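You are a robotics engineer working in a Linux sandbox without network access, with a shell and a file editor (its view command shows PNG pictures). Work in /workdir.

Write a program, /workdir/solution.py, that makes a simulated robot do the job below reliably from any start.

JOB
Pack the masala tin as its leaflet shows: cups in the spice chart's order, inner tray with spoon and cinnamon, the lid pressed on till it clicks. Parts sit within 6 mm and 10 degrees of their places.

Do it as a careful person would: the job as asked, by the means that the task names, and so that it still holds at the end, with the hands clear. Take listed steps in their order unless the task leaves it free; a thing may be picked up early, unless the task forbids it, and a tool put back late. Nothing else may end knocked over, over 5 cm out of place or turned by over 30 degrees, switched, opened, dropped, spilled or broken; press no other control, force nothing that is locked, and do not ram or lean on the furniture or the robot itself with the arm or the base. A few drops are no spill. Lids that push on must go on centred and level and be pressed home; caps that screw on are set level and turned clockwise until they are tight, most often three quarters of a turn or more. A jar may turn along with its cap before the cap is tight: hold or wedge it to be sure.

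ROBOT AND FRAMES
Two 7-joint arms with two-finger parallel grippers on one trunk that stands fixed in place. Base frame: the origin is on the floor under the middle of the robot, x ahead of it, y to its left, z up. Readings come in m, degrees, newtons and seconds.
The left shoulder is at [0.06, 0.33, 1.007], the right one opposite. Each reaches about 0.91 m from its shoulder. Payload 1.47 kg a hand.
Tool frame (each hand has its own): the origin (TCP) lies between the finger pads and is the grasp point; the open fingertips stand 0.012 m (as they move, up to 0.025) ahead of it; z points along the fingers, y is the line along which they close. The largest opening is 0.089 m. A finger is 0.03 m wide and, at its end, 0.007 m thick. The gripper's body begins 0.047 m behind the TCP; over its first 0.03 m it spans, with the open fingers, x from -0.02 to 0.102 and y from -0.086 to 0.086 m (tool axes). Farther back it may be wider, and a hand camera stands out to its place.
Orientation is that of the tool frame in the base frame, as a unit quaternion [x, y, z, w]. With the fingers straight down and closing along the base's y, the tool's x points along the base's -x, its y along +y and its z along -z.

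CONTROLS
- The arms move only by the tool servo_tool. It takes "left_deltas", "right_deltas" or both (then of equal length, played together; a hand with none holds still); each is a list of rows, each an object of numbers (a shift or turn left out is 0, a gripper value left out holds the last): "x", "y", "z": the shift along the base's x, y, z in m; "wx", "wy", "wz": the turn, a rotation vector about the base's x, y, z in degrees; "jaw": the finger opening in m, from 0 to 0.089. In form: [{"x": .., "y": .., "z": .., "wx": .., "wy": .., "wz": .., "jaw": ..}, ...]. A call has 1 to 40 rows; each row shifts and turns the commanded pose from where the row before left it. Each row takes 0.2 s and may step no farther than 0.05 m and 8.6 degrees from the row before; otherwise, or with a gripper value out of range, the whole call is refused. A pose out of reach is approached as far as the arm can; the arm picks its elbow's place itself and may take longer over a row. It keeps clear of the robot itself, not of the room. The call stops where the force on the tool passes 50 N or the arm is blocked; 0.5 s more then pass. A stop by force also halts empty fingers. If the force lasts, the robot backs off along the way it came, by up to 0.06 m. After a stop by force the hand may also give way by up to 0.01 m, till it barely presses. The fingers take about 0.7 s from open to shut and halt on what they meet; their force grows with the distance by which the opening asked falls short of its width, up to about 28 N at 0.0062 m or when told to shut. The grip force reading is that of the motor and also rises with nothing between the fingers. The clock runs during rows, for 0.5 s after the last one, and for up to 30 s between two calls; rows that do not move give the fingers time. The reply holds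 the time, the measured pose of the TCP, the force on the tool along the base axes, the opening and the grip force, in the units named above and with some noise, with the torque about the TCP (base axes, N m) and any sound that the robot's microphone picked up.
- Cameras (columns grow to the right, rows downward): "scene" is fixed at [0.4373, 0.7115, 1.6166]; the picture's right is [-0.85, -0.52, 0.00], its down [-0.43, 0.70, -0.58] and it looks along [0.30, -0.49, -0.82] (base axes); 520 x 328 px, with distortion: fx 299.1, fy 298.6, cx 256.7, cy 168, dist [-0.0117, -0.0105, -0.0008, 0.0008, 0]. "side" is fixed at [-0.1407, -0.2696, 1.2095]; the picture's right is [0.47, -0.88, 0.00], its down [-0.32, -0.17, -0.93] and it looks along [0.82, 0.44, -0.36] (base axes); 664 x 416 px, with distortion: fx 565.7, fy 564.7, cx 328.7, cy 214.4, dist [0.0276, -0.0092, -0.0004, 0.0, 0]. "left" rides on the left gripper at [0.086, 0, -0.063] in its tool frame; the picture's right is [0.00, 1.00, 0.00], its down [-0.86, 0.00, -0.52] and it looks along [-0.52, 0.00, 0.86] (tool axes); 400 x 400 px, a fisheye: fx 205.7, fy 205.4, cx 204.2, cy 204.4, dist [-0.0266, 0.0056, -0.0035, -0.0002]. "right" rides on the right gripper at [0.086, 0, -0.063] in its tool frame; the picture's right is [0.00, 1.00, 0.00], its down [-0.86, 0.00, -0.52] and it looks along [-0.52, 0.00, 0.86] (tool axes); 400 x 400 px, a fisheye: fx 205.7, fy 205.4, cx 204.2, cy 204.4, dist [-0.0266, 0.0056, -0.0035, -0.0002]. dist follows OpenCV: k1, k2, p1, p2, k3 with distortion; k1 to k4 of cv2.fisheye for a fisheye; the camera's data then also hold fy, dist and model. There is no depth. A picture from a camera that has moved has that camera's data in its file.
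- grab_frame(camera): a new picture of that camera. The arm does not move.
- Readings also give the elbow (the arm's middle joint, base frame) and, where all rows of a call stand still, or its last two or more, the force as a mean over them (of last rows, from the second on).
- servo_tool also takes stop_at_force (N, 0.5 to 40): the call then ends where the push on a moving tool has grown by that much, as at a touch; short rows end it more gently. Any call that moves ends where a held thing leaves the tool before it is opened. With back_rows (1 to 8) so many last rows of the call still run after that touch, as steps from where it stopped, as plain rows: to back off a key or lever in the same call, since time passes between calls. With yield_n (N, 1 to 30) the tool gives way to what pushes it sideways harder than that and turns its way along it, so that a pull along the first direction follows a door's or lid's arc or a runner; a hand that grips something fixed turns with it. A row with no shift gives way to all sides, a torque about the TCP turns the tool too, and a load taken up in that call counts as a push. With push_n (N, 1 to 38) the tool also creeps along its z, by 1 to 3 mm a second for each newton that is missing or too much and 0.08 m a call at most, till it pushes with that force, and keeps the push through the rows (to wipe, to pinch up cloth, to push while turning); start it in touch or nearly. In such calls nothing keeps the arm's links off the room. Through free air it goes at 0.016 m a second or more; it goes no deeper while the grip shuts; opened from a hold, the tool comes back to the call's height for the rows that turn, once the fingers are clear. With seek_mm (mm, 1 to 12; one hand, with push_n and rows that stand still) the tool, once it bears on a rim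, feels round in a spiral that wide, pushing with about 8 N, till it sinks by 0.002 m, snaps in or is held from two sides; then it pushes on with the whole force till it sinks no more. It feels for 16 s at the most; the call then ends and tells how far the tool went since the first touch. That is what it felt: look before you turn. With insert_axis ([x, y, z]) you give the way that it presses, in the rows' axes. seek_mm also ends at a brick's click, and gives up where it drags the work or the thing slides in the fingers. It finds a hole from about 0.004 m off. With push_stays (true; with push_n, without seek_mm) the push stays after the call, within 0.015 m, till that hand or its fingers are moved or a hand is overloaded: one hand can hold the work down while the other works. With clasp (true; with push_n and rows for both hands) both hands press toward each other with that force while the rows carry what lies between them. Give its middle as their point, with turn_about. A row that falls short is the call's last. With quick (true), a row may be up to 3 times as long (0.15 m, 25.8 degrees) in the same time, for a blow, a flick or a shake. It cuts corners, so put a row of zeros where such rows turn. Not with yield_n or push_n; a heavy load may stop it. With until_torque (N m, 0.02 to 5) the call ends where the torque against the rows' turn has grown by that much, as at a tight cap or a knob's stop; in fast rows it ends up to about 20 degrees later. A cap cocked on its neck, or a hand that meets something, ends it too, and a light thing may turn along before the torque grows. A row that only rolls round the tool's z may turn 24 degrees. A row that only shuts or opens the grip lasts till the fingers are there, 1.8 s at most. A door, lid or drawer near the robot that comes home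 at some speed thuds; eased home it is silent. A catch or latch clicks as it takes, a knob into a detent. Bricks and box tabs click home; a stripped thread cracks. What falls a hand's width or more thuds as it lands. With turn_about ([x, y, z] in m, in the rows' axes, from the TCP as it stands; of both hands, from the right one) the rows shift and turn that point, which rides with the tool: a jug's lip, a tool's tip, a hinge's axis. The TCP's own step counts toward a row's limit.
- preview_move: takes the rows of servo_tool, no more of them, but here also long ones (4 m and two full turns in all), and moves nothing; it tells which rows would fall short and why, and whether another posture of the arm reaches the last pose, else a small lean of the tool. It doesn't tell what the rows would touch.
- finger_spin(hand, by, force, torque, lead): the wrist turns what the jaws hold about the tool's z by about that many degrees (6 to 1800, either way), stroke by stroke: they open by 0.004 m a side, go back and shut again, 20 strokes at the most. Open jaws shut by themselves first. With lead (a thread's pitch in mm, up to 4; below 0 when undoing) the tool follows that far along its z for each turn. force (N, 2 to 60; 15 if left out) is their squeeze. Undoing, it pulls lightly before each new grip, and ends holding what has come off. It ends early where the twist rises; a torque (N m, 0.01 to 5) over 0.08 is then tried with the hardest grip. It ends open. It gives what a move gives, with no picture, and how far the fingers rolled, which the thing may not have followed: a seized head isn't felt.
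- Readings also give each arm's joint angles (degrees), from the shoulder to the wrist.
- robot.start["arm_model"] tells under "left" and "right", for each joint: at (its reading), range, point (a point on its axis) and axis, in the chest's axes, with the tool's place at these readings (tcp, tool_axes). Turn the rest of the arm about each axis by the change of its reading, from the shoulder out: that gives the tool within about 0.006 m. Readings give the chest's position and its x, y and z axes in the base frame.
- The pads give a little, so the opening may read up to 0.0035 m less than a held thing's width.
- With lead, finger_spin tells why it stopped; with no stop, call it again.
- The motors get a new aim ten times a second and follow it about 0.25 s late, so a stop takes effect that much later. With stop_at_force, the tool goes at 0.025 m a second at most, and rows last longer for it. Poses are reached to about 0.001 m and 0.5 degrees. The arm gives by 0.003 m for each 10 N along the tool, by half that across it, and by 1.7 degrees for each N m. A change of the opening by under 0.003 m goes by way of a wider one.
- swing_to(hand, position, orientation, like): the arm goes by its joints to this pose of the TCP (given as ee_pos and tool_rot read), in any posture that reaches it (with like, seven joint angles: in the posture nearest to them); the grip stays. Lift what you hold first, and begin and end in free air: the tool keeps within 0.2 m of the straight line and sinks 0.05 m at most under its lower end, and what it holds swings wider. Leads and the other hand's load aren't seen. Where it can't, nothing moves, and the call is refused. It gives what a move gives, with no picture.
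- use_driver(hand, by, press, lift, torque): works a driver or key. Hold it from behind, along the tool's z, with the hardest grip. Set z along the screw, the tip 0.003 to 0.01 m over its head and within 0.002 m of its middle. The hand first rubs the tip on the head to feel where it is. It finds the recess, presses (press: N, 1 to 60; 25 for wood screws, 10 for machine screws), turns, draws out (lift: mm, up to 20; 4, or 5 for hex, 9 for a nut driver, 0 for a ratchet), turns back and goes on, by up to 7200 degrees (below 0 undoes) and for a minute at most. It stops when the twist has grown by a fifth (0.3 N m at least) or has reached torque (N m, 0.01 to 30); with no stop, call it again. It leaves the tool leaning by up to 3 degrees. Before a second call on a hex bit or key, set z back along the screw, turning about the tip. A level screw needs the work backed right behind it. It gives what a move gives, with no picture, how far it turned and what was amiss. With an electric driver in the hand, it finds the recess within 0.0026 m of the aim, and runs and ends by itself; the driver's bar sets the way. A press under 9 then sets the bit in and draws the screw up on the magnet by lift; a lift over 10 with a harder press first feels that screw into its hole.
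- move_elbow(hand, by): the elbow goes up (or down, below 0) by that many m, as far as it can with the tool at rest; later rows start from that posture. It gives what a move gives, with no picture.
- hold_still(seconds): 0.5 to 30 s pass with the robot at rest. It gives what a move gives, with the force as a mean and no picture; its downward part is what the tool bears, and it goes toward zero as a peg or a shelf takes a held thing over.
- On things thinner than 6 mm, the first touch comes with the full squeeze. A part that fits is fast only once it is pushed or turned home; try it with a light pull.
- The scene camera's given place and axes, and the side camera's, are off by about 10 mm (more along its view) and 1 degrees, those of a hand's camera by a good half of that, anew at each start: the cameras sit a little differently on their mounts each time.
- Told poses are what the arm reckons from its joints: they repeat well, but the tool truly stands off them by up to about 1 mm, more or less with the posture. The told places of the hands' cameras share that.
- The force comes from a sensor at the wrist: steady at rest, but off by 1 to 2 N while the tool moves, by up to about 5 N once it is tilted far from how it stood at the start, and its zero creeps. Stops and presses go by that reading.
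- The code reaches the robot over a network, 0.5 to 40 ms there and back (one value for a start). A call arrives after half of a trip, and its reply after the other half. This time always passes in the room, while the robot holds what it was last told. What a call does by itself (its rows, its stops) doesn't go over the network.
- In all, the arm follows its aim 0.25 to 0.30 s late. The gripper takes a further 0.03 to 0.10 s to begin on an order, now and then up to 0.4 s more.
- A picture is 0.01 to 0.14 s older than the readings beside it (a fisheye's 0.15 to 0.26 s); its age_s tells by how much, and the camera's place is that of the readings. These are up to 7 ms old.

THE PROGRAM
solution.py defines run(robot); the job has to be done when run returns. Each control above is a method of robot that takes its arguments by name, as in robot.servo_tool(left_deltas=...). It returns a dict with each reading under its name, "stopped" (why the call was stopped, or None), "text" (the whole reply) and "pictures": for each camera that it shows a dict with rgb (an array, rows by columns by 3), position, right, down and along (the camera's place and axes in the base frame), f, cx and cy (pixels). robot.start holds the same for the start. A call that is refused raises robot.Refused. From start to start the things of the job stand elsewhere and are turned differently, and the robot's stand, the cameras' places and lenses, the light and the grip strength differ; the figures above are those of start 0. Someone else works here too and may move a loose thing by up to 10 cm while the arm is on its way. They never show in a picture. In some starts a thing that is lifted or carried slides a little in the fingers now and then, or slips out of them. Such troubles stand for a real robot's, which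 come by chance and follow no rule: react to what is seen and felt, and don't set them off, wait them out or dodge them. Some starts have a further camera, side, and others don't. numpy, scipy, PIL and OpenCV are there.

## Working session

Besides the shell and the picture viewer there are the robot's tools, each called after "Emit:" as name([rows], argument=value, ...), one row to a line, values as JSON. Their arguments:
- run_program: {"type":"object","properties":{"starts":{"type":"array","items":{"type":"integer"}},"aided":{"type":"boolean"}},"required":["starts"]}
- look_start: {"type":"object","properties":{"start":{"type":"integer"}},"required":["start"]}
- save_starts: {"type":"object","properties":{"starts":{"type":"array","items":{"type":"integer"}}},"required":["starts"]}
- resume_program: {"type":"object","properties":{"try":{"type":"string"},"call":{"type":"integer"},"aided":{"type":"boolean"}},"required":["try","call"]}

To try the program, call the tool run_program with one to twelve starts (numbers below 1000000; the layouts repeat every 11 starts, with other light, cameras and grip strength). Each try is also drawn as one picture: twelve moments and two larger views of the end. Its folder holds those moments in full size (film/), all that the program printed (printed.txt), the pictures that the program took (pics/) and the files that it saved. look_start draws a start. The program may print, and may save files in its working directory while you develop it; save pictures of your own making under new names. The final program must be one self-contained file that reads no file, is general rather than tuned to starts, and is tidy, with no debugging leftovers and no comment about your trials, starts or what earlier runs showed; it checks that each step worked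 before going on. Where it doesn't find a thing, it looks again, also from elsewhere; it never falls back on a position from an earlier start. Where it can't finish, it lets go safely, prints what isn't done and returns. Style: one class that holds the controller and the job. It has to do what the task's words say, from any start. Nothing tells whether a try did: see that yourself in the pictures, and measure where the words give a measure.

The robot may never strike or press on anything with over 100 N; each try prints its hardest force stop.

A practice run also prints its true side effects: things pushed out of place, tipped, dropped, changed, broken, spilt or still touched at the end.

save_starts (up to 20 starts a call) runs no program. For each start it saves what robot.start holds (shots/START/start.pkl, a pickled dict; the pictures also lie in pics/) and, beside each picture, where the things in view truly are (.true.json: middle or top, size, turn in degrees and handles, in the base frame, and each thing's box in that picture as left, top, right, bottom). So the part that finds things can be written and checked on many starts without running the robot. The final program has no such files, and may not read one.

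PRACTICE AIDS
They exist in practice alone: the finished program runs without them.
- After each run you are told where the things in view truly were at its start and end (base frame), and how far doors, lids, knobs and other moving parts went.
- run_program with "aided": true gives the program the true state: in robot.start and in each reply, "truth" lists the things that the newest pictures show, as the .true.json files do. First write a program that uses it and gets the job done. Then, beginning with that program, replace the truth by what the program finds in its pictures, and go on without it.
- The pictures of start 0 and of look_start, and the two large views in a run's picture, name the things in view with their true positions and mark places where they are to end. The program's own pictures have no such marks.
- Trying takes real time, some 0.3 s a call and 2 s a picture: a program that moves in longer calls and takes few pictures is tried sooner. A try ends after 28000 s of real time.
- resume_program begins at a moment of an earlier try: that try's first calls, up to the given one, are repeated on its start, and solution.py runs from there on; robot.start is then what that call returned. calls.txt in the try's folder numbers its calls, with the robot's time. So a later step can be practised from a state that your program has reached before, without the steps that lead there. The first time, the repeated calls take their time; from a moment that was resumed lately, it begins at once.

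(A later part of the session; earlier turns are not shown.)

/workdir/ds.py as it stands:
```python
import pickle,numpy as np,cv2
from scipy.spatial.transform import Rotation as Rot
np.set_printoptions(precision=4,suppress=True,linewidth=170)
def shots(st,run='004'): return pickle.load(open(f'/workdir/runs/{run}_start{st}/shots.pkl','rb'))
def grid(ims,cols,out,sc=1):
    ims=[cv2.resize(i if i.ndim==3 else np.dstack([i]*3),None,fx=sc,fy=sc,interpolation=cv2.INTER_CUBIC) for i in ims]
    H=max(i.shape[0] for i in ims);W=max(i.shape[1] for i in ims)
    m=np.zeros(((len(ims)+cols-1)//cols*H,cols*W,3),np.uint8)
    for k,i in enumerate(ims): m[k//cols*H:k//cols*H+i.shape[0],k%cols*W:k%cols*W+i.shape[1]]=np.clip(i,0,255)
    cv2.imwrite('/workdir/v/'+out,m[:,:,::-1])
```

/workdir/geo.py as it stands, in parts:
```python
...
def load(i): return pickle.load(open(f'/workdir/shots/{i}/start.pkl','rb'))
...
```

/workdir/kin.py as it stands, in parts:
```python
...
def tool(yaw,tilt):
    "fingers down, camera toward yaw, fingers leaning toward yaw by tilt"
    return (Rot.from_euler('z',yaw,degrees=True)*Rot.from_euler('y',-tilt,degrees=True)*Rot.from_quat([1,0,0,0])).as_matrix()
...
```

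View /workdir/v/a.png

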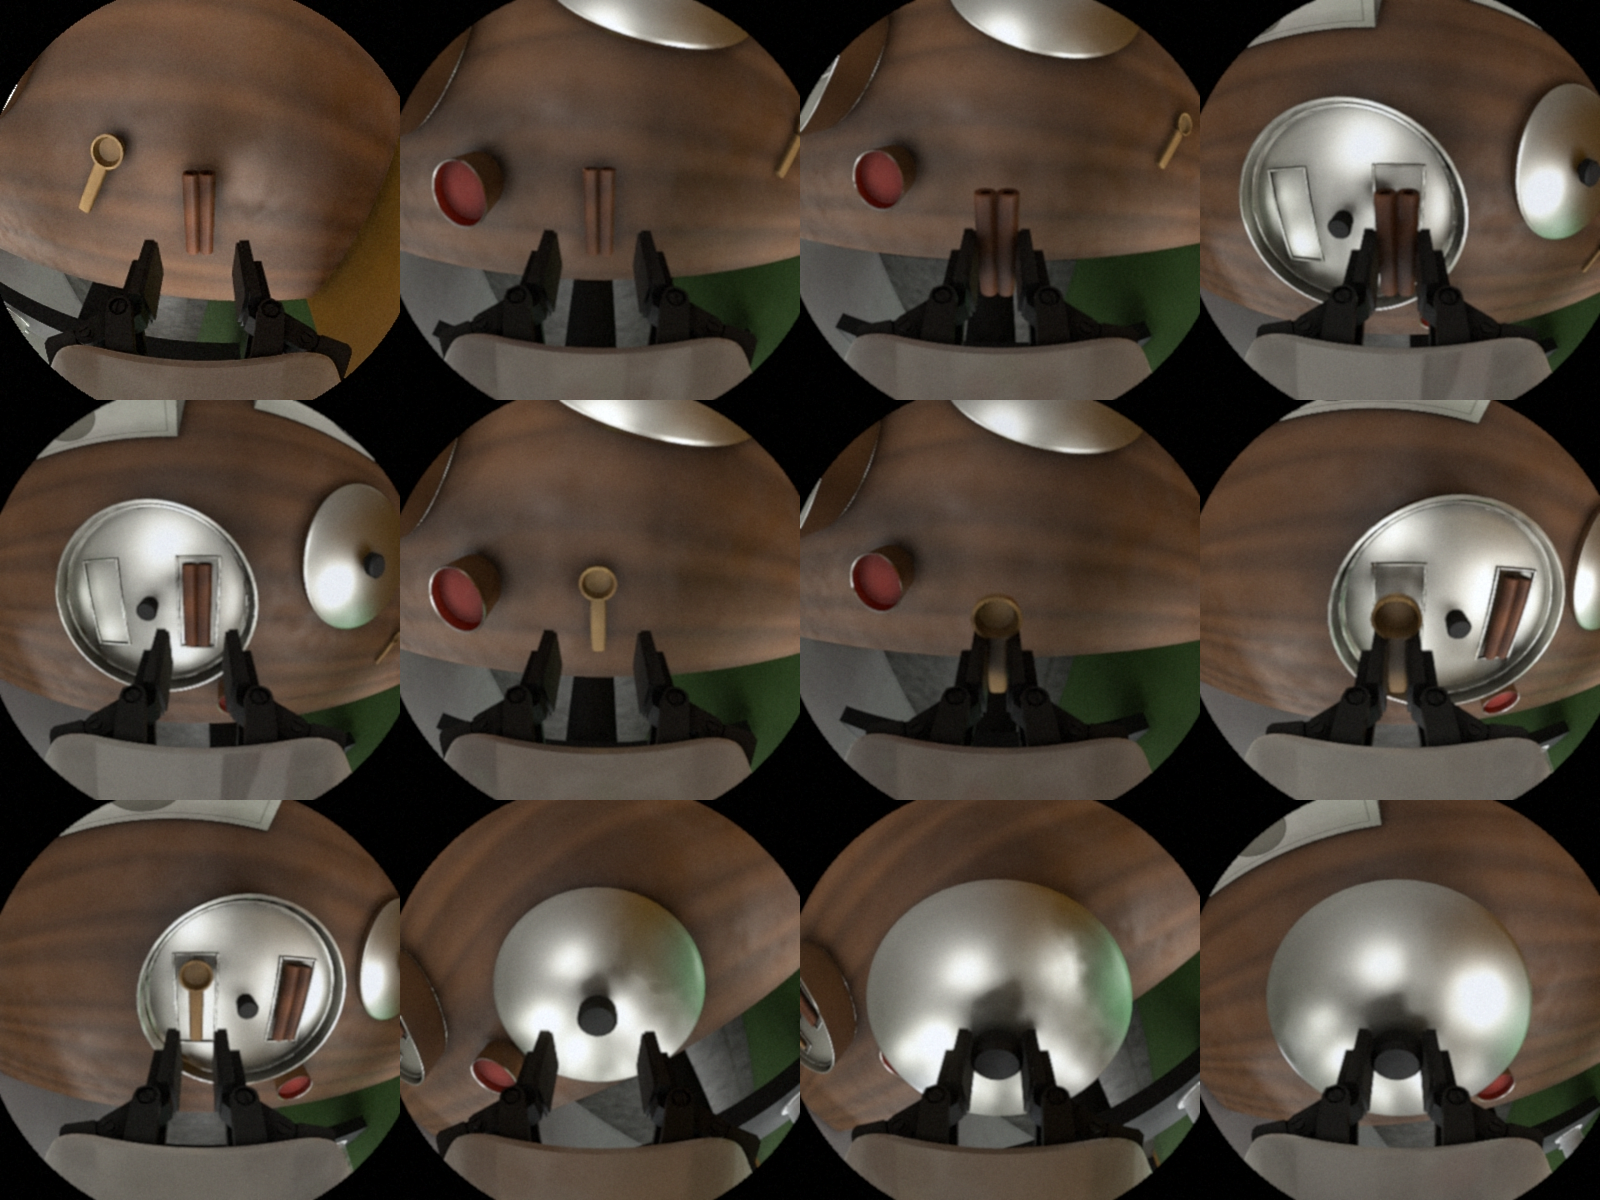

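```bash
cd /workdir && cat > v1.py <<'E'
from types import SimpleNamespace
import itertools

import cv2
import numpy as np
from scipy.ndimage import gaussian_filter1d
from scipy.optimize import least_squares
from scipy.spatial.transform import Rotation

TABLE = 0.74
TABLE_X = (0.50, 0.93)
TABLE_Y = (-0.48, 0.76)


def heading(degrees):
    """Unit vector(s) in the table's plane."""
    angle = np.radians(degrees)
    return np.stack([np.cos(angle), np.sin(angle)], -1)


def at_height(xy, z):
    xy = np.asarray(xy, float)
    return np.concatenate([xy, np.broadcast_to(z, xy.shape[:-1])[..., None]], -1)


def finger_length(gap):
    """How far the fingertips stand ahead of the TCP at this opening."""
    return np.sqrt(0.055 ** 2 - (gap / 2 - 0.009) ** 2) - 0.0304


def camera_pose(view, mount):
    """The camera's true place and axes, given the error of its mount (shift and turn, camera axes)."""
    return view.told_place + view.told_axes @ mount[:3], view.told_axes @ Rotation.from_rotvec(mount[3:]).as_matrix()


def project(view, points):
    q = (points - view.place) @ view.axes
    radius = np.hypot(q[..., 0], q[..., 1]) + 1e-12
    angle = np.arctan2(radius, q[..., 2])
    bent = angle * np.polyval(view.lens, angle ** 2)
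    return (q[..., :2] * (bent / radius)[..., None] * view.focal + view.centre).astype(np.float32)


def rays(view, pixels):
    """Directions of pixels in the camera's axes."""
    flat = (pixels - view.centre) / view.focal
    bent = np.linalg.norm(flat, axis=-1) + 1e-12
    angle = bent
    for _ in range(6):
        angle = bent / np.polyval(view.lens, angle ** 2)
    return np.concatenate([flat * (np.sin(angle) / bent)[..., None], np.cos(angle)[..., None]], -1)


def read(image, pixels):
    return cv2.remap(image, pixels[..., 0], pixels[..., 1], cv2.INTER_LINEAR)


def on_table(xy, margin=0.0):
    x, y = xy[..., 0], xy[..., 1]
    return (x > TABLE_X[0] + margin) & (x < TABLE_X[1] - margin) & (y > TABLE_Y[0] + margin) & (y < TABLE_Y[1] - margin)


def gripper_boxes(gap):
    """Corners of boxes round the fingers, their links and the gripper's body, in tool axes."""
    tip, inner = finger_length(gap), gap / 2
    boxes = [((-0.021, 0.03), (-0.06, 0.06), (-0.077, -0.047))]
    for side in (1, -1):
        boxes += [((-0.015, 0.015), (side * inner, side * (inner + 0.007)), (tip - 0.045, tip)),
                  ((-0.008, 0.008), (side * inner, side * (inner + 0.014)), (tip - 0.045, tip - 0.008)),
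                  ((-0.02, 0.02), (side * inner, side * (inner + 0.041)), (-0.06, tip - 0.045))]
    return [np.array(list(itertools.product(*box))) for box in boxes]


def make_view(picture, hand, tcp, tool, gap, mount):
    """A hand camera's picture with its geometry, the pixels free of the gripper, and colours relative to the wood."""
    left, _, right = np.linalg.svd(np.column_stack([picture['right'], picture['down'], picture['along']]))
    view = SimpleNamespace(hand=hand, told_place=np.array(picture['position']), told_axes=left @ right,
                           focal=np.array([picture['f'], picture['fy']]), centre=np.array([picture['cx'], picture['cy']]),
                           lens=np.r_[picture['dist'][::-1], 1.0])
    view.place, view.axes = camera_pose(view, mount)
    rgb = np.asarray(picture['rgb'], np.float32)
    free = np.zeros(rgb.shape[:2], np.uint8)
    cv2.circle(free, tuple(int(c) for c in view.centre), int(view.focal[0]), 1, -1)
    for box in gripper_boxes(gap):
        cv2.fillConvexPoly(free, cv2.convexHull(project(view, tcp + box @ tool.T).round().astype(np.int32)), 0)
    view.free = cv2.erode(free, np.ones((7, 7), np.uint8), borderValue=0).astype(np.float32)
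    view.bright = np.log(rgb @ np.float32([0.2, 0.4, 0.4]) + 12)
    red, green, blue = np.moveaxis(np.log(cv2.GaussianBlur(rgb, (0, 0), 0.7) + 8), -1, 0)
    view.colour = np.dstack([green, red - green, green - blue])
    pixels = np.dstack(np.meshgrid(np.arange(0, rgb.shape[1], 4), np.arange(0, rgb.shape[0], 4))).astype(np.float32)
    way = rays(view, pixels) @ view.axes.T
    ground = view.place + way * ((TABLE - view.place[2]) / np.minimum(way[..., 2:], -1e-3))
    colour = read(view.colour, pixels)
    wood = (read(view.free, pixels) > 0.5) & on_table(ground) & (colour[..., 1] > 0.12) & (colour[..., 2] > 0.08)
    view.colour -= np.median(colour[wood], axis=0) if wood.sum() > 50 else np.float32([4.2, 0.27, 0.24])
    return view
E
cat > tv.py <<'E'
from ds import *
import importlib,sys
CORR=pickle.load(open('/workdir/corr.pkl','rb'))
def mk(V,s,st=None):
    nm,h,p,rd,T=s
    m=CORR[(st,h)] if st is not None else np.zeros(6)
    v=V.make_view(p,h,np.array(rd[h+'_ee_pos']),Rot.from_quat(rd[h+'_tool_rot']).as_matrix(),rd[h+'_finger_gap'],m)
    v.rgb=p['rgb']; v.T=T; v.name=nm; return v
E
cat > t0.py <<'E'
from tv import *; import v1 as V
S=shots(2,'006'); ims=[]
vs=[mk(V,S[i],2) for i in (0,6,42,46,53,59,60,40)]+[mk(V,shots(st)[k],st) for st,k in((0,1),(5,11),(7,6),(8,12))]
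for v in vs:
    im=(255*(v.rgb/255.)**0.6).astype(np.uint8).copy(); c,_=cv2.findContours(v.free.astype(np.uint8),cv2.RETR_LIST,cv2.CHAIN_APPROX_NONE); cv2.drawContours(im,c,-1,(0,255,255),1); ims.append(im)
grid(ims,4,'a.png')
E
python3 t0.py
```

```text
(no output)
```

View /workdir/v/a.png

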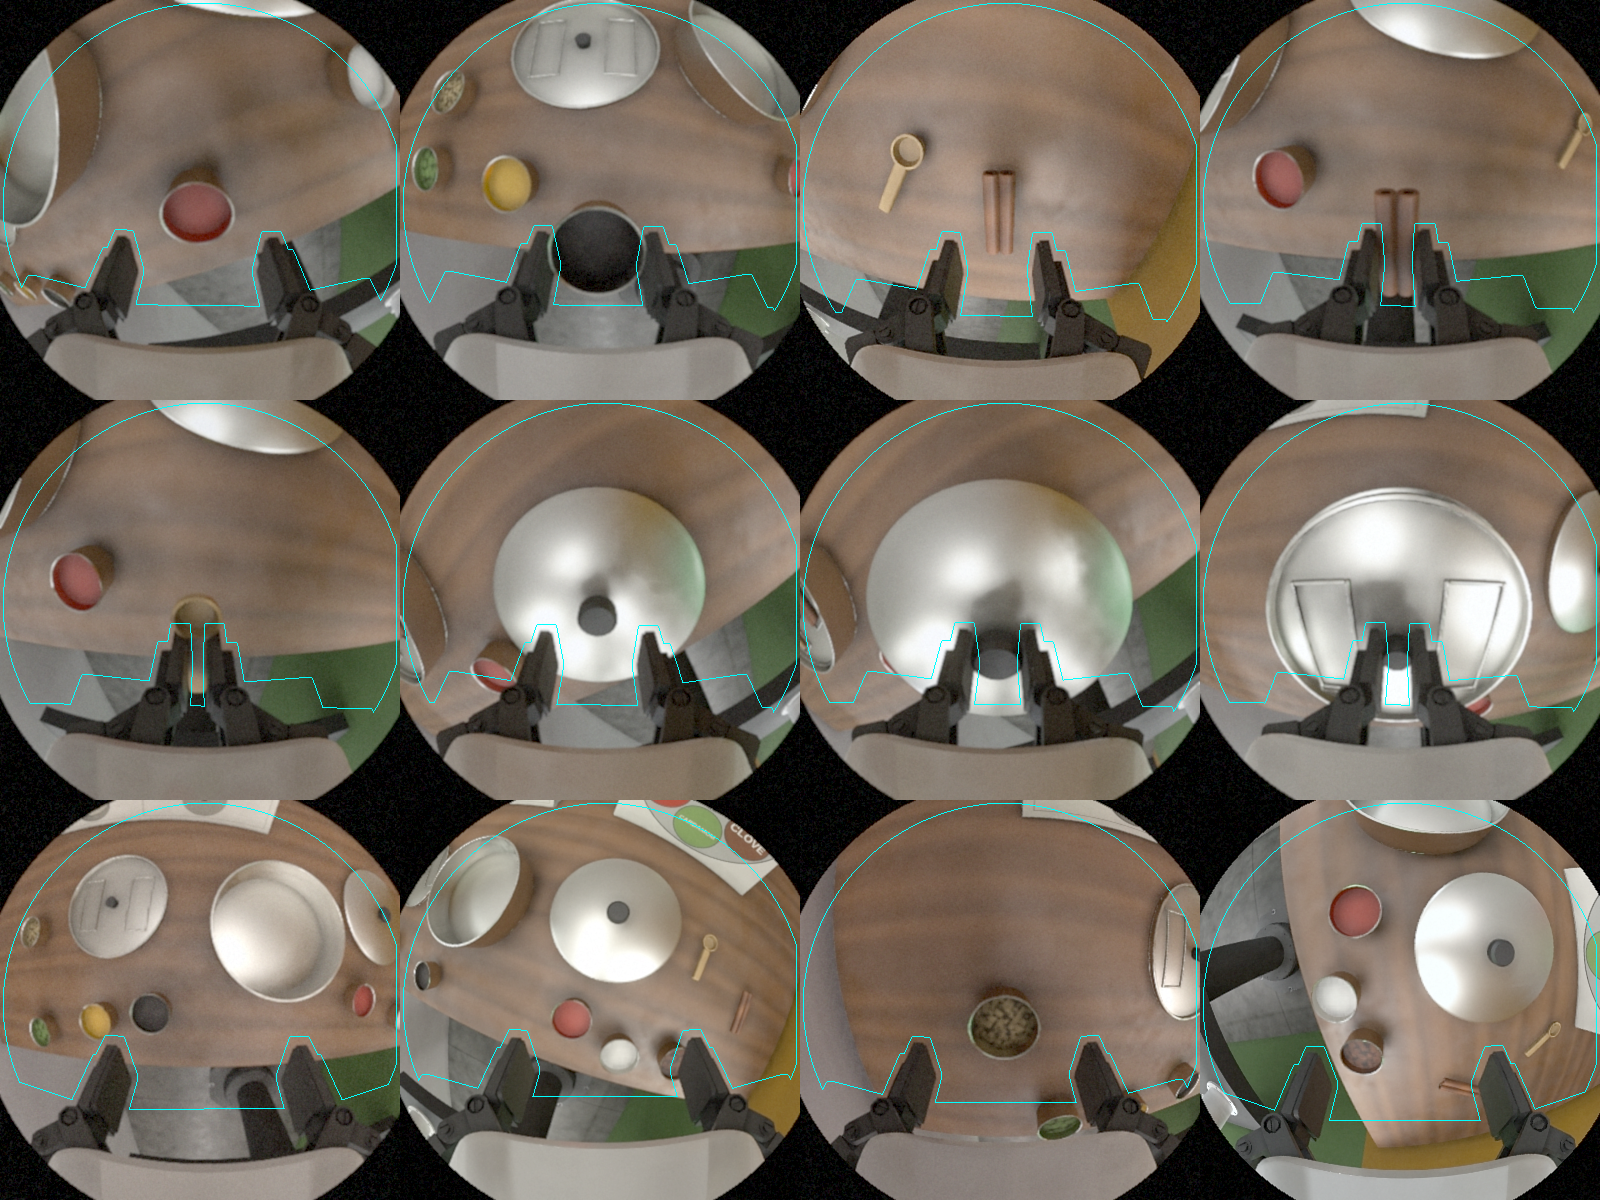

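```bash
cd /workdir && sed -i 's/((-0.021, 0.03), (-0.06, 0.06), (-0.077, -0.047))/((-0.021, 0.021), (-0.06, 0.06), (-0.077, -0.047))/; s/((-0.02, 0.02), (side \* inner, side \* (inner + 0.041))/((-0.014, 0.014), (side * inner, side * (inner + 0.041))/; s/int(view.focal\[0\]), 1, -1)/int(1.04 * view.focal[0]), 1, -1)/' v1.py && cat > t0.py <<'E'
from tv import *; import v1 as V
def crop(v,n,z,half,res,img):
    t=v.T[n]; g=np.arange(half,-half,-res); X,Y=np.meshgrid(g,g,indexing='ij'); a=np.radians(t['yaw']+90); c=t['centre']
    P=np.stack([c[0]+X*np.cos(a)-Y*np.sin(a),c[1]+X*np.sin(a)+Y*np.cos(a),np.full_like(X,z)],-1)
    return V.read(img,V.project(v,P))
ims=[]
for n,ks in(('cinnamon stick',(10,13,15)),('spice spoon',(10,13,16))):
  for k in ks[::2]:
    for st in(0,2,5,7,8,14):
        v=mk(V,shots(st)[k],st); ims.append(255*(crop(v,n,0.748,0.06,0.0005,v.rgb.astype(np.float32))/255)**0.7)
        c=crop(v,n,0.748,0.06,0.0005,v.colour)
        if 'cinn' in n: print(n,st,k,np.median(c[60:180,104:114].reshape(-1,3),0),np.median(c[60:180,126:136].reshape(-1,3),0),np.median(c[60:180,118:122].reshape(-1,3),0),np.median(c[60:180,70:85].reshape(-1,3),0))
        else: print(n,st,k,np.median(c[110:180,114:126].reshape(-1,3),0),np.median(c[60:80,110:130].reshape(-1,3),0),np.median(c[110:180,80:95].reshape(-1,3),0))
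grid(ims,6,'a.png')
E
python3 t0.py
```

```text
cinnamon stick 0 10 [ 0.18    0.0822 -0.0052] [ 0.0646  0.0781 -0.0215] [-0.2696  0.2193  0.1783] [ 0.1664 -0.0758 -0.0879]
cinnamon stick 2 10 [ 0.2045  0.0921 -0.0024] [ 0.1483  0.0773 -0.0153] [-0.3176  0.2259  0.2021] [ 0.2676 -0.0466 -0.0651]
cinnamon stick 5 10 [0.0496 0.1221 0.0375] [0.004  0.1195 0.039 ] [-0.3218  0.2331  0.2214] [ 0.0809 -0.0343 -0.0403]
cinnamon stick 7 10 [-0.2105  0.1834  0.1457] [-0.1686  0.1804  0.1331] [-0.3241  0.2272  0.2043] [-0.0893  0.0082  0.0045]
cinnamon stick 8 10 [ 0.2428  0.079  -0.0111] [ 0.2516  0.0709 -0.0202] [-0.3764  0.2592  0.2425] [ 0.0869 -0.033  -0.0577]
cinnamon stick 14 10 [-0.0633  0.1458  0.0842] [-0.1833  0.1496  0.083 ] [-0.3116  0.2264  0.201 ] [ 0.0248 -0.0024 -0.0061]
cinnamon stick 0 15 [ 0.0132  0.0896 -0.0003] [-0.0669  0.0716 -0.0153] [-0.5232  0.2258  0.2258] [ 0.0353 -0.0779 -0.084 ]
cinnamon stick 2 15 [ 0.1317  0.0591 -0.0282] [ 0.0749  0.0366 -0.0482] [-0.5434  0.2437  0.237 ] [ 0.1741 -0.0524 -0.0671]
cinnamon stick 5 15 [ 0.117   0.0251 -0.0752] [ 0.0057  0.0251 -0.072 ] [-0.5681  0.2171  0.229 ] [ 0.1388 -0.0999 -0.1082]
cinnamon stick 7 15 [ 0.2083  0.0221 -0.0753] [ 0.132   0.029  -0.0692] [-0.4432  0.1951  0.2035] [ 0.137  -0.097  -0.1317]
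cinnamon stick 8 15 [ 0.1923  0.04   -0.0602] [ 0.1395  0.0255 -0.0821] [-0.6155  0.2051  0.1591] [ 0.0938 -0.0915 -0.1149]
cinnamon stick 14 15 [ 0.1204  0.0466 -0.0393] [-0.0205  0.0592 -0.037 ] [-0.4176  0.1773  0.1696] [ 0.264  -0.1101 -0.1186]
spice spoon 0 10 [ 0.59   -0.0612  0.1429] [ 0.3643 -0.0584  0.106 ] [ 0.1206 -0.0306 -0.0373]
spice spoon 2 10 [ 0.61   -0.0664  0.1327] [ 0.419  -0.0572  0.0769] [ 0.1782 -0.0485 -0.059 ]
spice spoon 5 10 [ 0.5399 -0.036   0.158 ] [ 0.3064 -0.0481  0.1281] [ 0.0519 -0.0323 -0.0462]
spice spoon 7 10 [ 0.7574 -0.0633  0.1494] [ 0.5422 -0.0535  0.1035] [ 0.2736 -0.0304 -0.0426]
spice spoon 8 10 [ 0.5853 -0.0444  0.222 ] [ 0.3461 -0.0256  0.1834] [0.0364 0.0277 0.0381]
spice spoon 14 10 [ 0.5429 -0.0438  0.1794] [ 0.3013 -0.0275  0.1507] [ 0.0258 -0.0208 -0.0201]
spice spoon 0 16 [ 0.5733 -0.0745  0.0747] [ 0.2254 -0.0762  0.0441] [ 0.2099 -0.093  -0.1194]
spice spoon 2 16 [ 0.4924 -0.05    0.1128] [ 0.0999 -0.0355  0.1162] [ 0.0628 -0.0694 -0.0901]
spice spoon 5 16 [ 0.6156 -0.0837  0.0807] [ 0.1489 -0.0641  0.0575] [ 0.2057 -0.0822 -0.1183]
spice spoon 7 16 [ 0.6425 -0.0609  0.1283] [ 0.1161 -0.0357  0.1075] [ 0.19   -0.0504 -0.0634]
spice spoon 8 16 [ 0.5246 -0.0292  0.1336] [ 0.1971 -0.0156  0.1064] [ 0.1667 -0.0329 -0.0413]
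spice spoon 14 16 [ 0.6336 -0.0884  0.0759] [ 0.2185 -0.062   0.0633] [ 0.2901 -0.0965 -0.1375]
```

View /workdir/v/a.png

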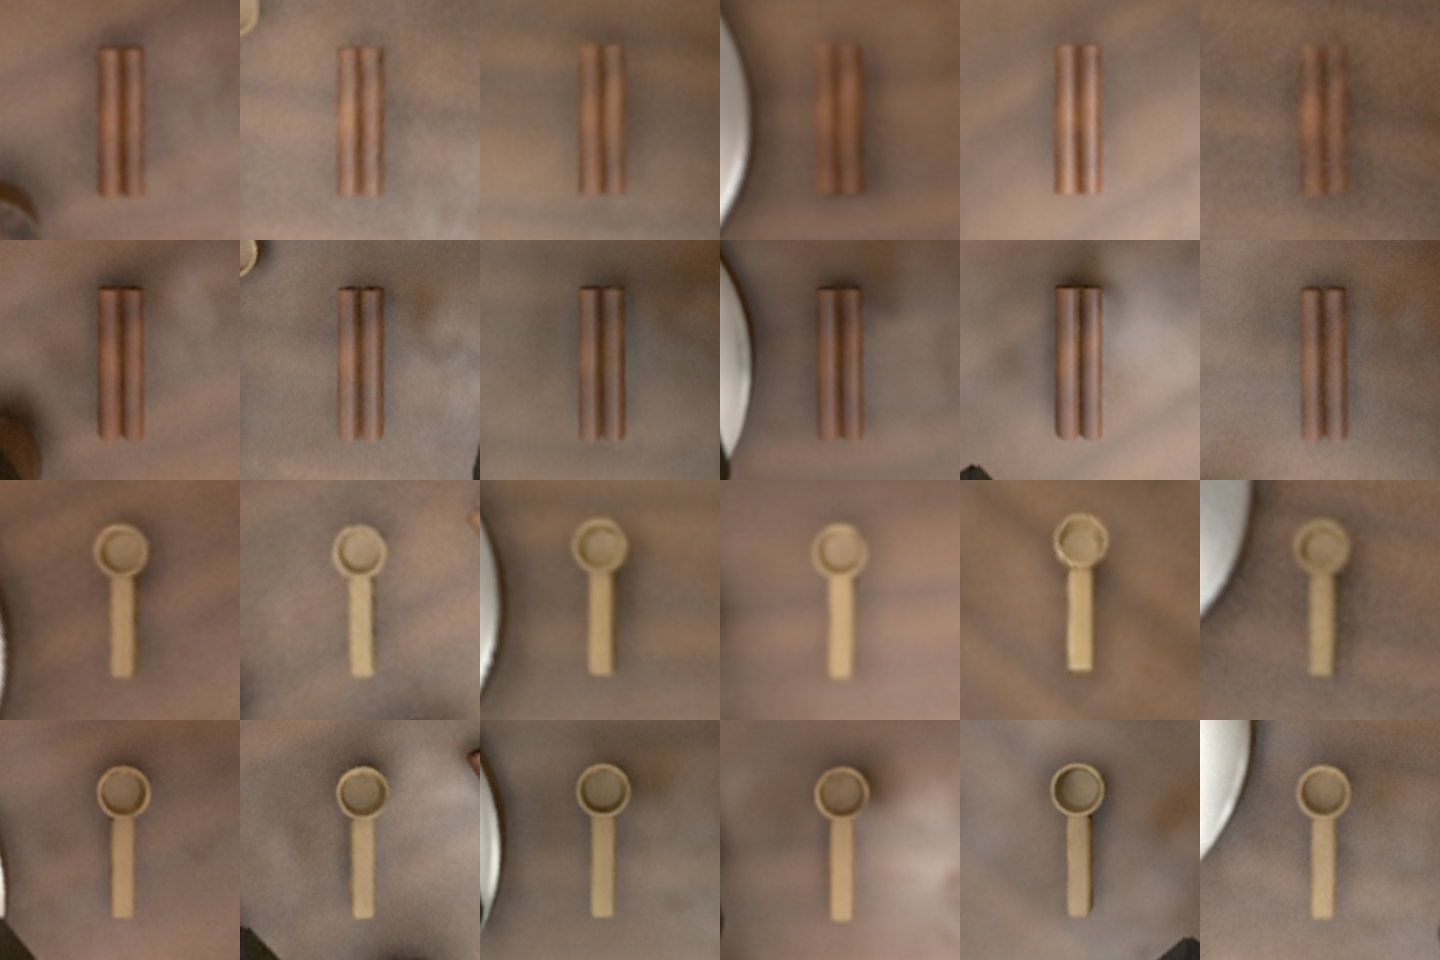

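```bash
cd /workdir && cat > v2.py <<'E'


CUP_RADIUS, CUP_HEIGHT = 0.0268, 0.0355
TIN_RADIUS, TIN_HEIGHT = 0.0884, 0.0615
# Each spice against the wood, in logarithms: brightness, red - green, green - blue, graininess.
SPICES = {
    'chilli': (-0.33, 0.55, -0.09, 0.08), 'mustard': (-0.68, -0.20, -0.19, 0.10), 'turmeric': (0.44, 0.03, 0.65, 0.08),
    'salt': (0.90, -0.24, -0.17, 0.07), 'coriander': (-0.07, -0.09, 0.15, 0.20), 'clove': (-0.38, 0.05, -0.05, 0.11),
    'cardamom': (-0.04, -0.46, 0.33, 0.17)}
SPICE_SPREAD = (0.25, 0.07, 0.07, 0.08)


def pixel_size(view, point):
    return np.linalg.norm(point - view.place) / view.focal[0]


def top_view(view, z, coarseness=1.0):
    """A grid on the level z over the part of the table that the camera sees steeply, its step and its pixels."""
    height = view.place[2] - z
    step = coarseness * height / view.focal[0]
    x, y = (np.arange(max(low - 0.05, middle - 1.5 * height), min(high + 0.05, middle + 1.5 * height), step)
            for (low, high), middle in zip((TABLE_X, TABLE_Y), view.place))
    grid = np.dstack(np.meshgrid(x, y, indexing='ij'))
    return grid, step, project(view, at_height(grid, z))


def square(half, step):
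    side = np.arange(-np.ceil(half / step), np.ceil(half / step) + 1) * step
    return np.dstack(np.meshgrid(side, side, indexing='ij'))


def correlate(image, kernel):
    return cv2.filter2D(image.astype(np.float32), -1, kernel.astype(np.float32), borderType=cv2.BORDER_CONSTANT)


def peaks(score, least, apart, most):
    """Indices of the highest local maxima."""
    size = 2 * int(apart) + 1
    found = np.argwhere((score >= cv2.dilate(score, np.ones((size, size), np.uint8))) & (score > least))
    return sorted(map(tuple, found), key=lambda index: -score[index])[:most]


def ring_candidates(view, z, radius, slack, most):
    """Centres round which thin bright lines run in a circle of about this radius."""
    grid, step, pixels = top_view(view, z)
    free, smooth = read(view.free, pixels) > 0.99, cv2.GaussianBlur(read(view.bright, pixels), (0, 0), 1.1)
    xx, xy, yy = (cv2.Sobel(smooth, cv2.CV_32F, across, 2 - across, ksize=3) / 4 for across in (0, 1, 2))
    skew = np.hypot(xx - yy, 2 * xy) + 1e-9
    vote = free * np.clip((skew - xx - yy) / 0.04, 0, 1) / skew
    offsets = square(radius + 3 * (slack + step), step)
    band = np.exp(-0.5 * ((np.linalg.norm(offsets, axis=-1) - radius) / max(slack, step)) ** 2)
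    twice = 2 * np.arctan2(offsets[..., 1], offsets[..., 0])
    total = correlate(vote * (yy - xx), band * np.cos(twice)) - correlate(vote * 2 * xy, band * np.sin(twice))
    score = total * step / (2 * np.pi * radius * 2.5) * on_table(grid)
    return [(grid[index], score[index]) for index in peaks(score.astype(np.float32), 0.15, 0.5 * radius / step, most)]


def fit_ring(view, xy, z, radius, reach, stretch, hidden=None):
    """The bright rim nearest to a circle: its centre, radius, the share of it that is seen, and its pixels."""
    normals = heading(np.arange(0, 360, 5))
    modes = np.column_stack([normals, np.ones(len(normals))])
    step = pixel_size(view, at_height(xy, z)) / 3
    circle, rows = np.r_[xy, radius], np.arange(len(normals))
    for shift, grow in ((reach, stretch), (4 * step, 3 * step)):
        middle = int((1.42 * shift + grow) / step) + 14
        across = np.arange(-middle, middle + 1) * step
        points = at_height(circle[:2] + normals[:, None] * (circle[2] + across)[None, :, None], z)
        pixels = project(view, points)
        free = read(view.free, pixels) > 0.99
        if hidden is not None:
            free &= ~hidden(points)
        ridge = -9 * gaussian_filter1d(read(view.bright, pixels), 3.0, axis=1, order=2) * free
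        tries = np.stack(np.meshgrid(*(np.linspace(-span, span, 2 * int(np.clip(span / step / 2, 3, 12)) + 1)
                                       for span in (shift, shift, grow))), -1).reshape(-1, 3)
        columns = np.rint(tries @ modes.T / step).astype(int) + middle
        best = np.clip(ridge, -0.03, 0.06)[rows, columns].mean(1).argmax()
        origin, circle = circle, circle + tries[best]
    window = ridge[rows[:, None], columns[best][:, None] + np.arange(-4, 5)]
    top = window[:, 1:-1].argmax(1) + 1
    before, peak, after = (window[rows, top + k] for k in (-1, 0, 1))
    good = (peak > 0.015) & (peak >= before) & (peak >= after)
    if good.sum() < 12:
        return SimpleNamespace(xy=circle[:2], radius=circle[2], share=0.0, seen=0.0, pixels=np.zeros((0, 2)))
    fraction = 0.5 * (before - after) / np.minimum(before - 2 * peak + after, -1e-9)
    outward = (columns[best] - middle + top - 4 + fraction) * step
    weights = good * np.minimum(peak, 0.08).clip(0)
    for _ in range(4):
        miss = outward - modes @ (circle - origin)
        root = np.sqrt(weights / (1 + (miss / (1.5 * step)) ** 2))
        circle = circle + np.linalg.lstsq(modes * root[:, None], miss * root, rcond=1e-2)[0]
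    good &= np.abs(outward - modes @ (circle - origin)) < 2.5 * step
    edge = at_height(origin[:2] + normals * (origin[2] + outward)[:, None], z)[good]
    seen = free[rows, columns[best]].mean()
    return SimpleNamespace(xy=circle[:2], radius=circle[2], share=good.mean() / max(seen, 0.4), seen=seen, pixels=project(view, edge))


def patch(view, xy, z, inner, outer):
    """Colours of the visible part of an annulus."""
    offsets = square(outer, outer / 10)
    distance = np.linalg.norm(offsets, axis=-1)
    pixels = project(view, at_height(xy + offsets, z))
    return read(view.colour, pixels)[(distance >= inner) & (distance <= outer) & (read(view.free, pixels) > 0.99)]


def spice_in(view, xy, rim):
    """The spice that a cup most likely holds, and how far its colour is from that spice's."""
    colours = patch(view, xy, rim - 0.009, 0.0, 0.013)
    if len(colours) < 100:
        return None, np.inf
    looks = np.r_[np.median(colours, axis=0), colours[:, 0].std()]
    misfit = {name: np.linalg.norm((looks - usual) / SPICE_SPREAD) for name, usual in SPICES.items()}
    name = min(misfit, key=misfit.get)
    return name, misfit[name], looks
E
cat v1.py v2.py > vis.py
cat > t1.py <<'E'
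from tv import *; import vis as V,time
NM={'chilli':'chilli powder cup','mustard':'mustard seed cup','turmeric':'turmeric cup','salt':'salt cup','coriander':'coriander seed cup','clove':'clove cup','cardamom':'cardamom cup'}
cal=len(sys.argv)>1
rows=[];false=[];miss=[];t0=time.time();nv=0
for st in(0,2,5,7,8,14):
    S=shots(st); T={}
    for s in S: T.update(s[4])
    for k,s in enumerate(S):
        v=mk(V,s,st if cal else None); z=0.7755; got=set(); nv+=1
        for xy,sc in V.ring_candidates(v,z,0.0268,0.001,12):
            r=V.fit_ring(v,xy,z,0.0268,0.003,0.002); sp=V.spice_in(v,r.xy,z)
            d={n:np.linalg.norm(r.xy-T[NM[n]]['centre'][:2]) for n in NM}; n=min(d,key=d.get)
            ob=np.linalg.norm(r.xy-v.place[:2])/(v.place[2]-z)
            if d[n]<(0.008 if cal else 0.025) and sp[0] is not None: rows.append((n,sp[0],sc,r.share,r.seen,r.radius*1e3,d[n]*1e3,sp[1],ob,*sp[2])); got.add(n)
            elif sp[1]<5: false.append((st,k,sp[0],round(sc,2),round(r.share,2),round(r.seen,2),round(r.radius*1e3,1),round(sp[1],1),round(ob,2),r.xy.round(3).tolist()))
        for n in NM:
            c=np.array(T[NM[n]]['centre'][:2]); ob=np.linalg.norm(c-v.place[:2])/(v.place[2]-z)
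            fr=V.read(v.free,V.project(v,V.at_height(c+0.027*V.heading(np.arange(0,360,10)),z))[None]).mean()
            if n not in got and ob<1.1 and fr>0.8: miss.append((st,k,n,round(ob,2),round(fr,2)))
print('time/view',(time.time()-t0)/nv)
for n in NM:
    a=np.array([r[2:] for r in rows if r[0]==n and r[8]<1.2]); print(n,len(a),'wrong',[(r[1],round(r[7],1)) for r in rows if r[0]==n and r[1]!=n]); print('  min',a.min(0).round(2),'\n  med',np.median(a,0).round(2),'\n  max',a.max(0).round(2))
print('miss',miss); print('false',len(false))
for f in sorted(false,key=lambda f:-f[4])[:25]: print(*f)
E
python3 t1.py cal
```

```text
time/view 0.15759828797093145
chilli 35 wrong []
  min [ 0.31  0.5   0.35 26.47  0.36  0.22  0.15 -0.5   0.47 -0.13  0.03] 
  med [ 0.79  0.89  1.   26.88  1.09  0.86  0.57 -0.28  0.56 -0.08  0.05] 
  max [ 0.89  1.    1.   28.54  2.42  2.46  1.19 -0.12  0.7  -0.02  0.08]
mustard 32 wrong []
  min [ 0.66  0.61  0.75 26.35  0.17  0.3   0.23 -0.95 -0.23 -0.22  0.05] 
  med [ 0.88  0.86  1.   26.75  1.01  0.9   0.63 -0.59 -0.2  -0.19  0.07] 
  max [ 1.26  1.    1.   27.4   2.39  1.78  1.14 -0.27 -0.14 -0.13  0.12]
turmeric 27 wrong []
  min [ 0.54  0.68  0.65 26.14  0.14  0.37  0.24  0.25  0.01  0.55  0.03] 
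  med [ 0.76  0.96  1.   26.68  0.9   0.82  0.53  0.53  0.03  0.65  0.04] 
  max [ 1.17  1.    1.   26.93  2.43  2.    1.09  0.61  0.06  0.78  0.06]
salt 34 wrong []
  min [ 0.27  0.47  0.49 23.71  0.38  0.41  0.17  0.78 -0.29 -0.21  0.02] 
  med [ 0.56  0.72  1.   26.09  1.53  0.57  0.72  0.91 -0.24 -0.17  0.04] 
  max [ 1.03  0.96  1.   27.61  3.65  1.22  1.11  1.11 -0.22 -0.13  0.06]
coriander 18 wrong []
  min [ 0.38  0.81  0.53 26.66  0.14  0.43  0.16 -0.18 -0.13  0.09  0.1 ] 
  med [ 0.76  0.97  1.   26.86  0.86  1.18  0.54  0.15 -0.11  0.13  0.17] 
  max [ 1.19  1.    1.   27.21  2.28  1.74  1.18  0.24 -0.09  0.17  0.23]
clove 33 wrong []
  min [ 0.5   0.56  0.69 26.63  0.4   0.21  0.13 -0.51 -0.04 -0.12  0.05] 
  med [ 0.8   0.85  1.   27.14  1.25  0.76  0.65 -0.25  0.04 -0.06  0.09] 
  max [ 1.38  1.    1.   27.67  3.28  2.32  1.14  0.02  0.12  0.02  0.12]
cardamom 19 wrong []
  min [ 0.38  0.78  0.5  26.72  0.14  0.59  0.26 -0.13 -0.49  0.27  0.11] 
  med [ 0.77  0.99  1.   26.92  0.92  1.14  0.76  0.15 -0.47  0.35  0.14] 
  max [ 1.21  1.    1.   27.15  2.61  1.41  1.11  0.25 -0.46  0.39  0.16]
miss []
false 962
0 11 coriander 0.28 0.88 0.46 27.6 3.0 0.65 [0.585, -0.22]
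14 1 salt 0.37 0.85 0.47 28.9 2.6 1.21 [0.904, 0.438]
0 1 salt 0.32 0.83 0.58 31.3 2.3 1.05 [0.92, 0.252]
7 11 salt 0.24 0.83 0.39 28.9 2.4 1.41 [0.729, 0.291]
5 12 cardamom 0.26 0.82 0.53 32.2 3.1 1.42 [0.927, -0.135]
7 3 coriander 0.25 0.82 0.47 23.2 4.3 1.28 [0.574, 0.364]
14 3 coriander 0.32 0.81 0.79 24.0 4.7 1.36 [0.601, 0.377]
8 12 cardamom 0.28 0.79 0.54 31.4 3.3 1.38 [0.916, -0.096]
7 1 salt 0.39 0.78 0.57 29.3 2.4 1.22 [0.912, 0.446]
14 2 salt 0.35 0.78 0.62 24.6 2.2 1.28 [0.906, 0.235]
8 1 salt 0.4 0.76 0.57 29.4 2.4 1.2 [0.902, 0.428]
14 6 clove 0.25 0.76 0.39 33.0 2.9 1.93 [0.617, 0.269]
7 1 salt 0.31 0.74 0.65 31.8 2.1 1.03 [0.93, 0.257]
8 1 salt 0.3 0.72 0.64 32.0 2.2 1.03 [0.914, 0.239]
8 10 clove 0.45 0.71 0.81 25.4 1.0 0.58 [0.575, -0.199]
7 0 salt 0.29 0.7 0.42 30.2 1.5 1.35 [0.921, 0.262]
14 0 salt 0.29 0.7 0.46 29.5 1.6 1.36 [0.904, 0.256]
2 13 coriander 0.27 0.69 0.75 23.7 3.7 1.44 [0.602, 0.01]
8 10 cardamom 0.29 0.69 0.54 28.4 3.3 1.2 [0.918, -0.109]
7 2 salt 0.39 0.68 0.61 26.7 2.3 1.32 [0.924, 0.245]
7 2 coriander 0.36 0.68 1.0 25.3 3.7 0.97 [0.6, 0.268]
8 0 coriander 0.41 0.68 1.0 25.7 2.9 0.83 [0.604, 0.3]
8 0 salt 0.34 0.68 0.65 30.7 1.6 1.12 [0.929, 0.441]
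14 1 salt 0.29 0.68 0.69 32.0 2.3 1.0 [0.916, 0.249]
0 2 salt 0.36 0.67 0.62 27.1 2.1 1.33 [0.909, 0.245]
```

```bash
cd /workdir && python3 - <<'E'
s=open('v2.py').read()
s=s.replace("share=good.mean() / max(seen, 0.4), seen=seen","share=np.mean(good * np.minimum(peak / 0.05, 1)) / max(seen, 0.4), seen=seen")
open('v2.py','w').write(s)
s=open('t1.py').read()
s=s.replace("elif sp[1]<5:","elif sp[1]<3.5 and ob<1.15 and r.xy[0]<0.88 and r.seen>0.55 and abs(r.radius-0.0267)<0.0025:").replace("r[8]<1.2]","r[8]<1.15 and r[4]>0.55]")
open('t1.py','w').write(s)
E
cat v1.py v2.py > vis.py; python3 t1.py cal | cut -c1-150 | head -48; python3 t1.py | tail -28 | head -14
```

```text
time/view 0.14981404057255499
chilli 31 wrong []
  min [ 0.71  0.5   1.   26.47  0.36  0.22  0.15 -0.5   0.47 -0.13  0.03] 
  med [ 0.79  0.88  1.   26.88  1.06  0.85  0.46 -0.31  0.56 -0.08  0.05] 
  max [ 0.87  1.    1.   27.54  2.28  2.46  1.13 -0.12  0.7  -0.02  0.08]
mustard 32 wrong []
  min [ 0.66  0.61  0.75 26.35  0.17  0.3   0.23 -0.95 -0.23 -0.22  0.05] 
  med [ 0.88  0.86  1.   26.75  1.01  0.9   0.63 -0.59 -0.2  -0.19  0.07] 
  max [ 1.26  1.    1.   27.4   2.39  1.78  1.14 -0.27 -0.14 -0.13  0.12]
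turmeric 27 wrong []
  min [ 0.54  0.66  0.65 26.14  0.14  0.37  0.24  0.25  0.01  0.55  0.03] 
  med [ 0.76  0.95  1.   26.68  0.9   0.82  0.53  0.53  0.03  0.65  0.04] 
  max [ 1.17  1.    1.   26.93  2.43  2.    1.09  0.61  0.06  0.78  0.06]
salt 33 wrong []
  min [ 0.37  0.4   0.62 25.17  0.38  0.41  0.17  0.78 -0.29 -0.21  0.02] 
  med [ 0.56  0.7   1.   26.09  1.51  0.57  0.71  0.92 -0.24 -0.17  0.04] 
  max [ 1.03  0.93  1.   27.61  3.65  1.22  1.11  1.11 -0.22 -0.13  0.06]
coriander 16 wrong []
  min [ 0.63  0.81  1.   26.66  0.35  0.43  0.16 -0.18 -0.13  0.09  0.1 ] 
  med [ 0.77  0.95  1.   26.86  0.86  1.18  0.53  0.15 -0.12  0.12  0.17] 
  max [ 1.19  1.    1.   27.06  2.28  1.74  1.14  0.24 -0.09  0.17  0.23]
clove 33 wrong []
  min [ 0.5   0.56  0.69 26.63  0.4   0.21  0.13 -0.51 -0.04 -0.12  0.05] 
  med [ 0.8   0.84  1.   27.14  1.25  0.76  0.65 -0.25  0.04 -0.06  0.09] 
  max [ 1.38  1.    1.   27.67  3.28  2.32  1.14  0.02  0.12  0.02  0.12]
cardamom 18 wrong []
  min [ 0.49  0.77  0.62 26.72  0.14  0.59  0.26 -0.13 -0.49  0.27  0.11] 
  med [ 0.77  0.98  1.   26.92  0.9   1.12  0.71  0.15 -0.47  0.35  0.14] 
  max [ 1.21  1.    1.   27.15  2.53  1.41  1.11  0.25 -0.46  0.39  0.16]
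miss []
false 348
8 10 clove 0.45 0.68 0.81 25.4 1.0 0.58 [0.575, -0.199]
8 0 coriander 0.41 0.56 1.0 25.7 2.9 0.83 [0.604, 0.3]
8 11 salt 0.45 0.55 1.0 27.5 1.2 0.48 [0.563, -0.104]
14 0 coriander 0.34 0.54 1.0 25.6 3.3 1.01 [0.588, 0.253]
7 1 clove 0.36 0.52 1.0 24.8 2.3 0.68 [0.581, 0.089]
0 0 mustard 0.31 0.51 0.74 28.9 1.2 0.68 [0.599, 0.339]
7 7 salt 0.26 0.47 0.61 24.5 2.5 0.87 [0.749, 0.385]
7 0 clove 0.4 0.45 1.0 25.6 1.9 0.73 [0.6, 0.319]
14 5 salt 0.29 0.45 0.65 24.6 2.4 0.93 [0.737, 0.321]
8 3 salt 0.22 0.44 0.89 25.5 2.4 0.97 [0.775, 0.261]
2 4 mustard 0.27 0.43 0.86 26.2 2.6 0.77 [0.503, 0.319]
14 4 clove 0.35 0.41 1.0 25.2 3.3 0.8 [0.587, 0.245]
14 6 salt 0.29 0.41 0.9 24.7 1.7 0.71 [0.772, 0.42]
8 6 salt 0.26 0.4 1.0 25.6 2.2 1.06 [0.768, 0.419]
14 1 salt 0.31 0.4 1.0 26.7 0.8 0.36 [0.739, 0.299]
7 3 mustard 0.24 0.39 1.0 25.9 3.5 0.68 [0.499, 0.068]
7 3 mustard 0.21 0.39 1.0 24.8 2.6 0.66 [0.5, 0.087]
  max [ 1.22  1.    1.   28.05 24.24  3.29  1.14  0.25 -0.16  0.39  0.4 ]
miss [(7, 11, 'salt', np.float64(0.58), np.float32(1.0)), (7, 13, 'salt', np.float64(0.77), np.float32(1.0))]
false 332
2 0 clove 0.37 0.59 0.6 27.2 2.6 0.66 [0.561, 0.365]
14 0 coriander 0.32 0.54 1.0 25.3 3.2 0.98 [0.592, 0.259]
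8 0 coriander 0.45 0.51 1.0 26.2 2.8 0.83 [0.615, 0.294]
7 0 clove 0.36 0.48 0.99 25.1 1.9 0.73 [0.602, 0.324]
8 0 mustard 0.3 0.48 0.65 26.9 1.5 0.77 [0.573, 0.325]
8 3 salt 0.25 0.46 0.99 26.0 2.4 0.97 [0.769, 0.251]
7 4 mustard 0.36 0.45 1.0 26.8 2.8 0.78 [0.501, 0.32]
2 2 mustard 0.27 0.44 1.0 27.2 1.5 0.62 [0.501, 0.01]
2 7 mustard 0.34 0.43 0.58 26.6 3.4 0.96 [0.514, 0.273]
5 9 salt 0.28 0.43 1.0 24.6 2.0 1.01 [0.765, 0.298]
14 2 mustard 0.28 0.43 1.0 26.7 1.7 0.63 [0.5, 0.028]
```

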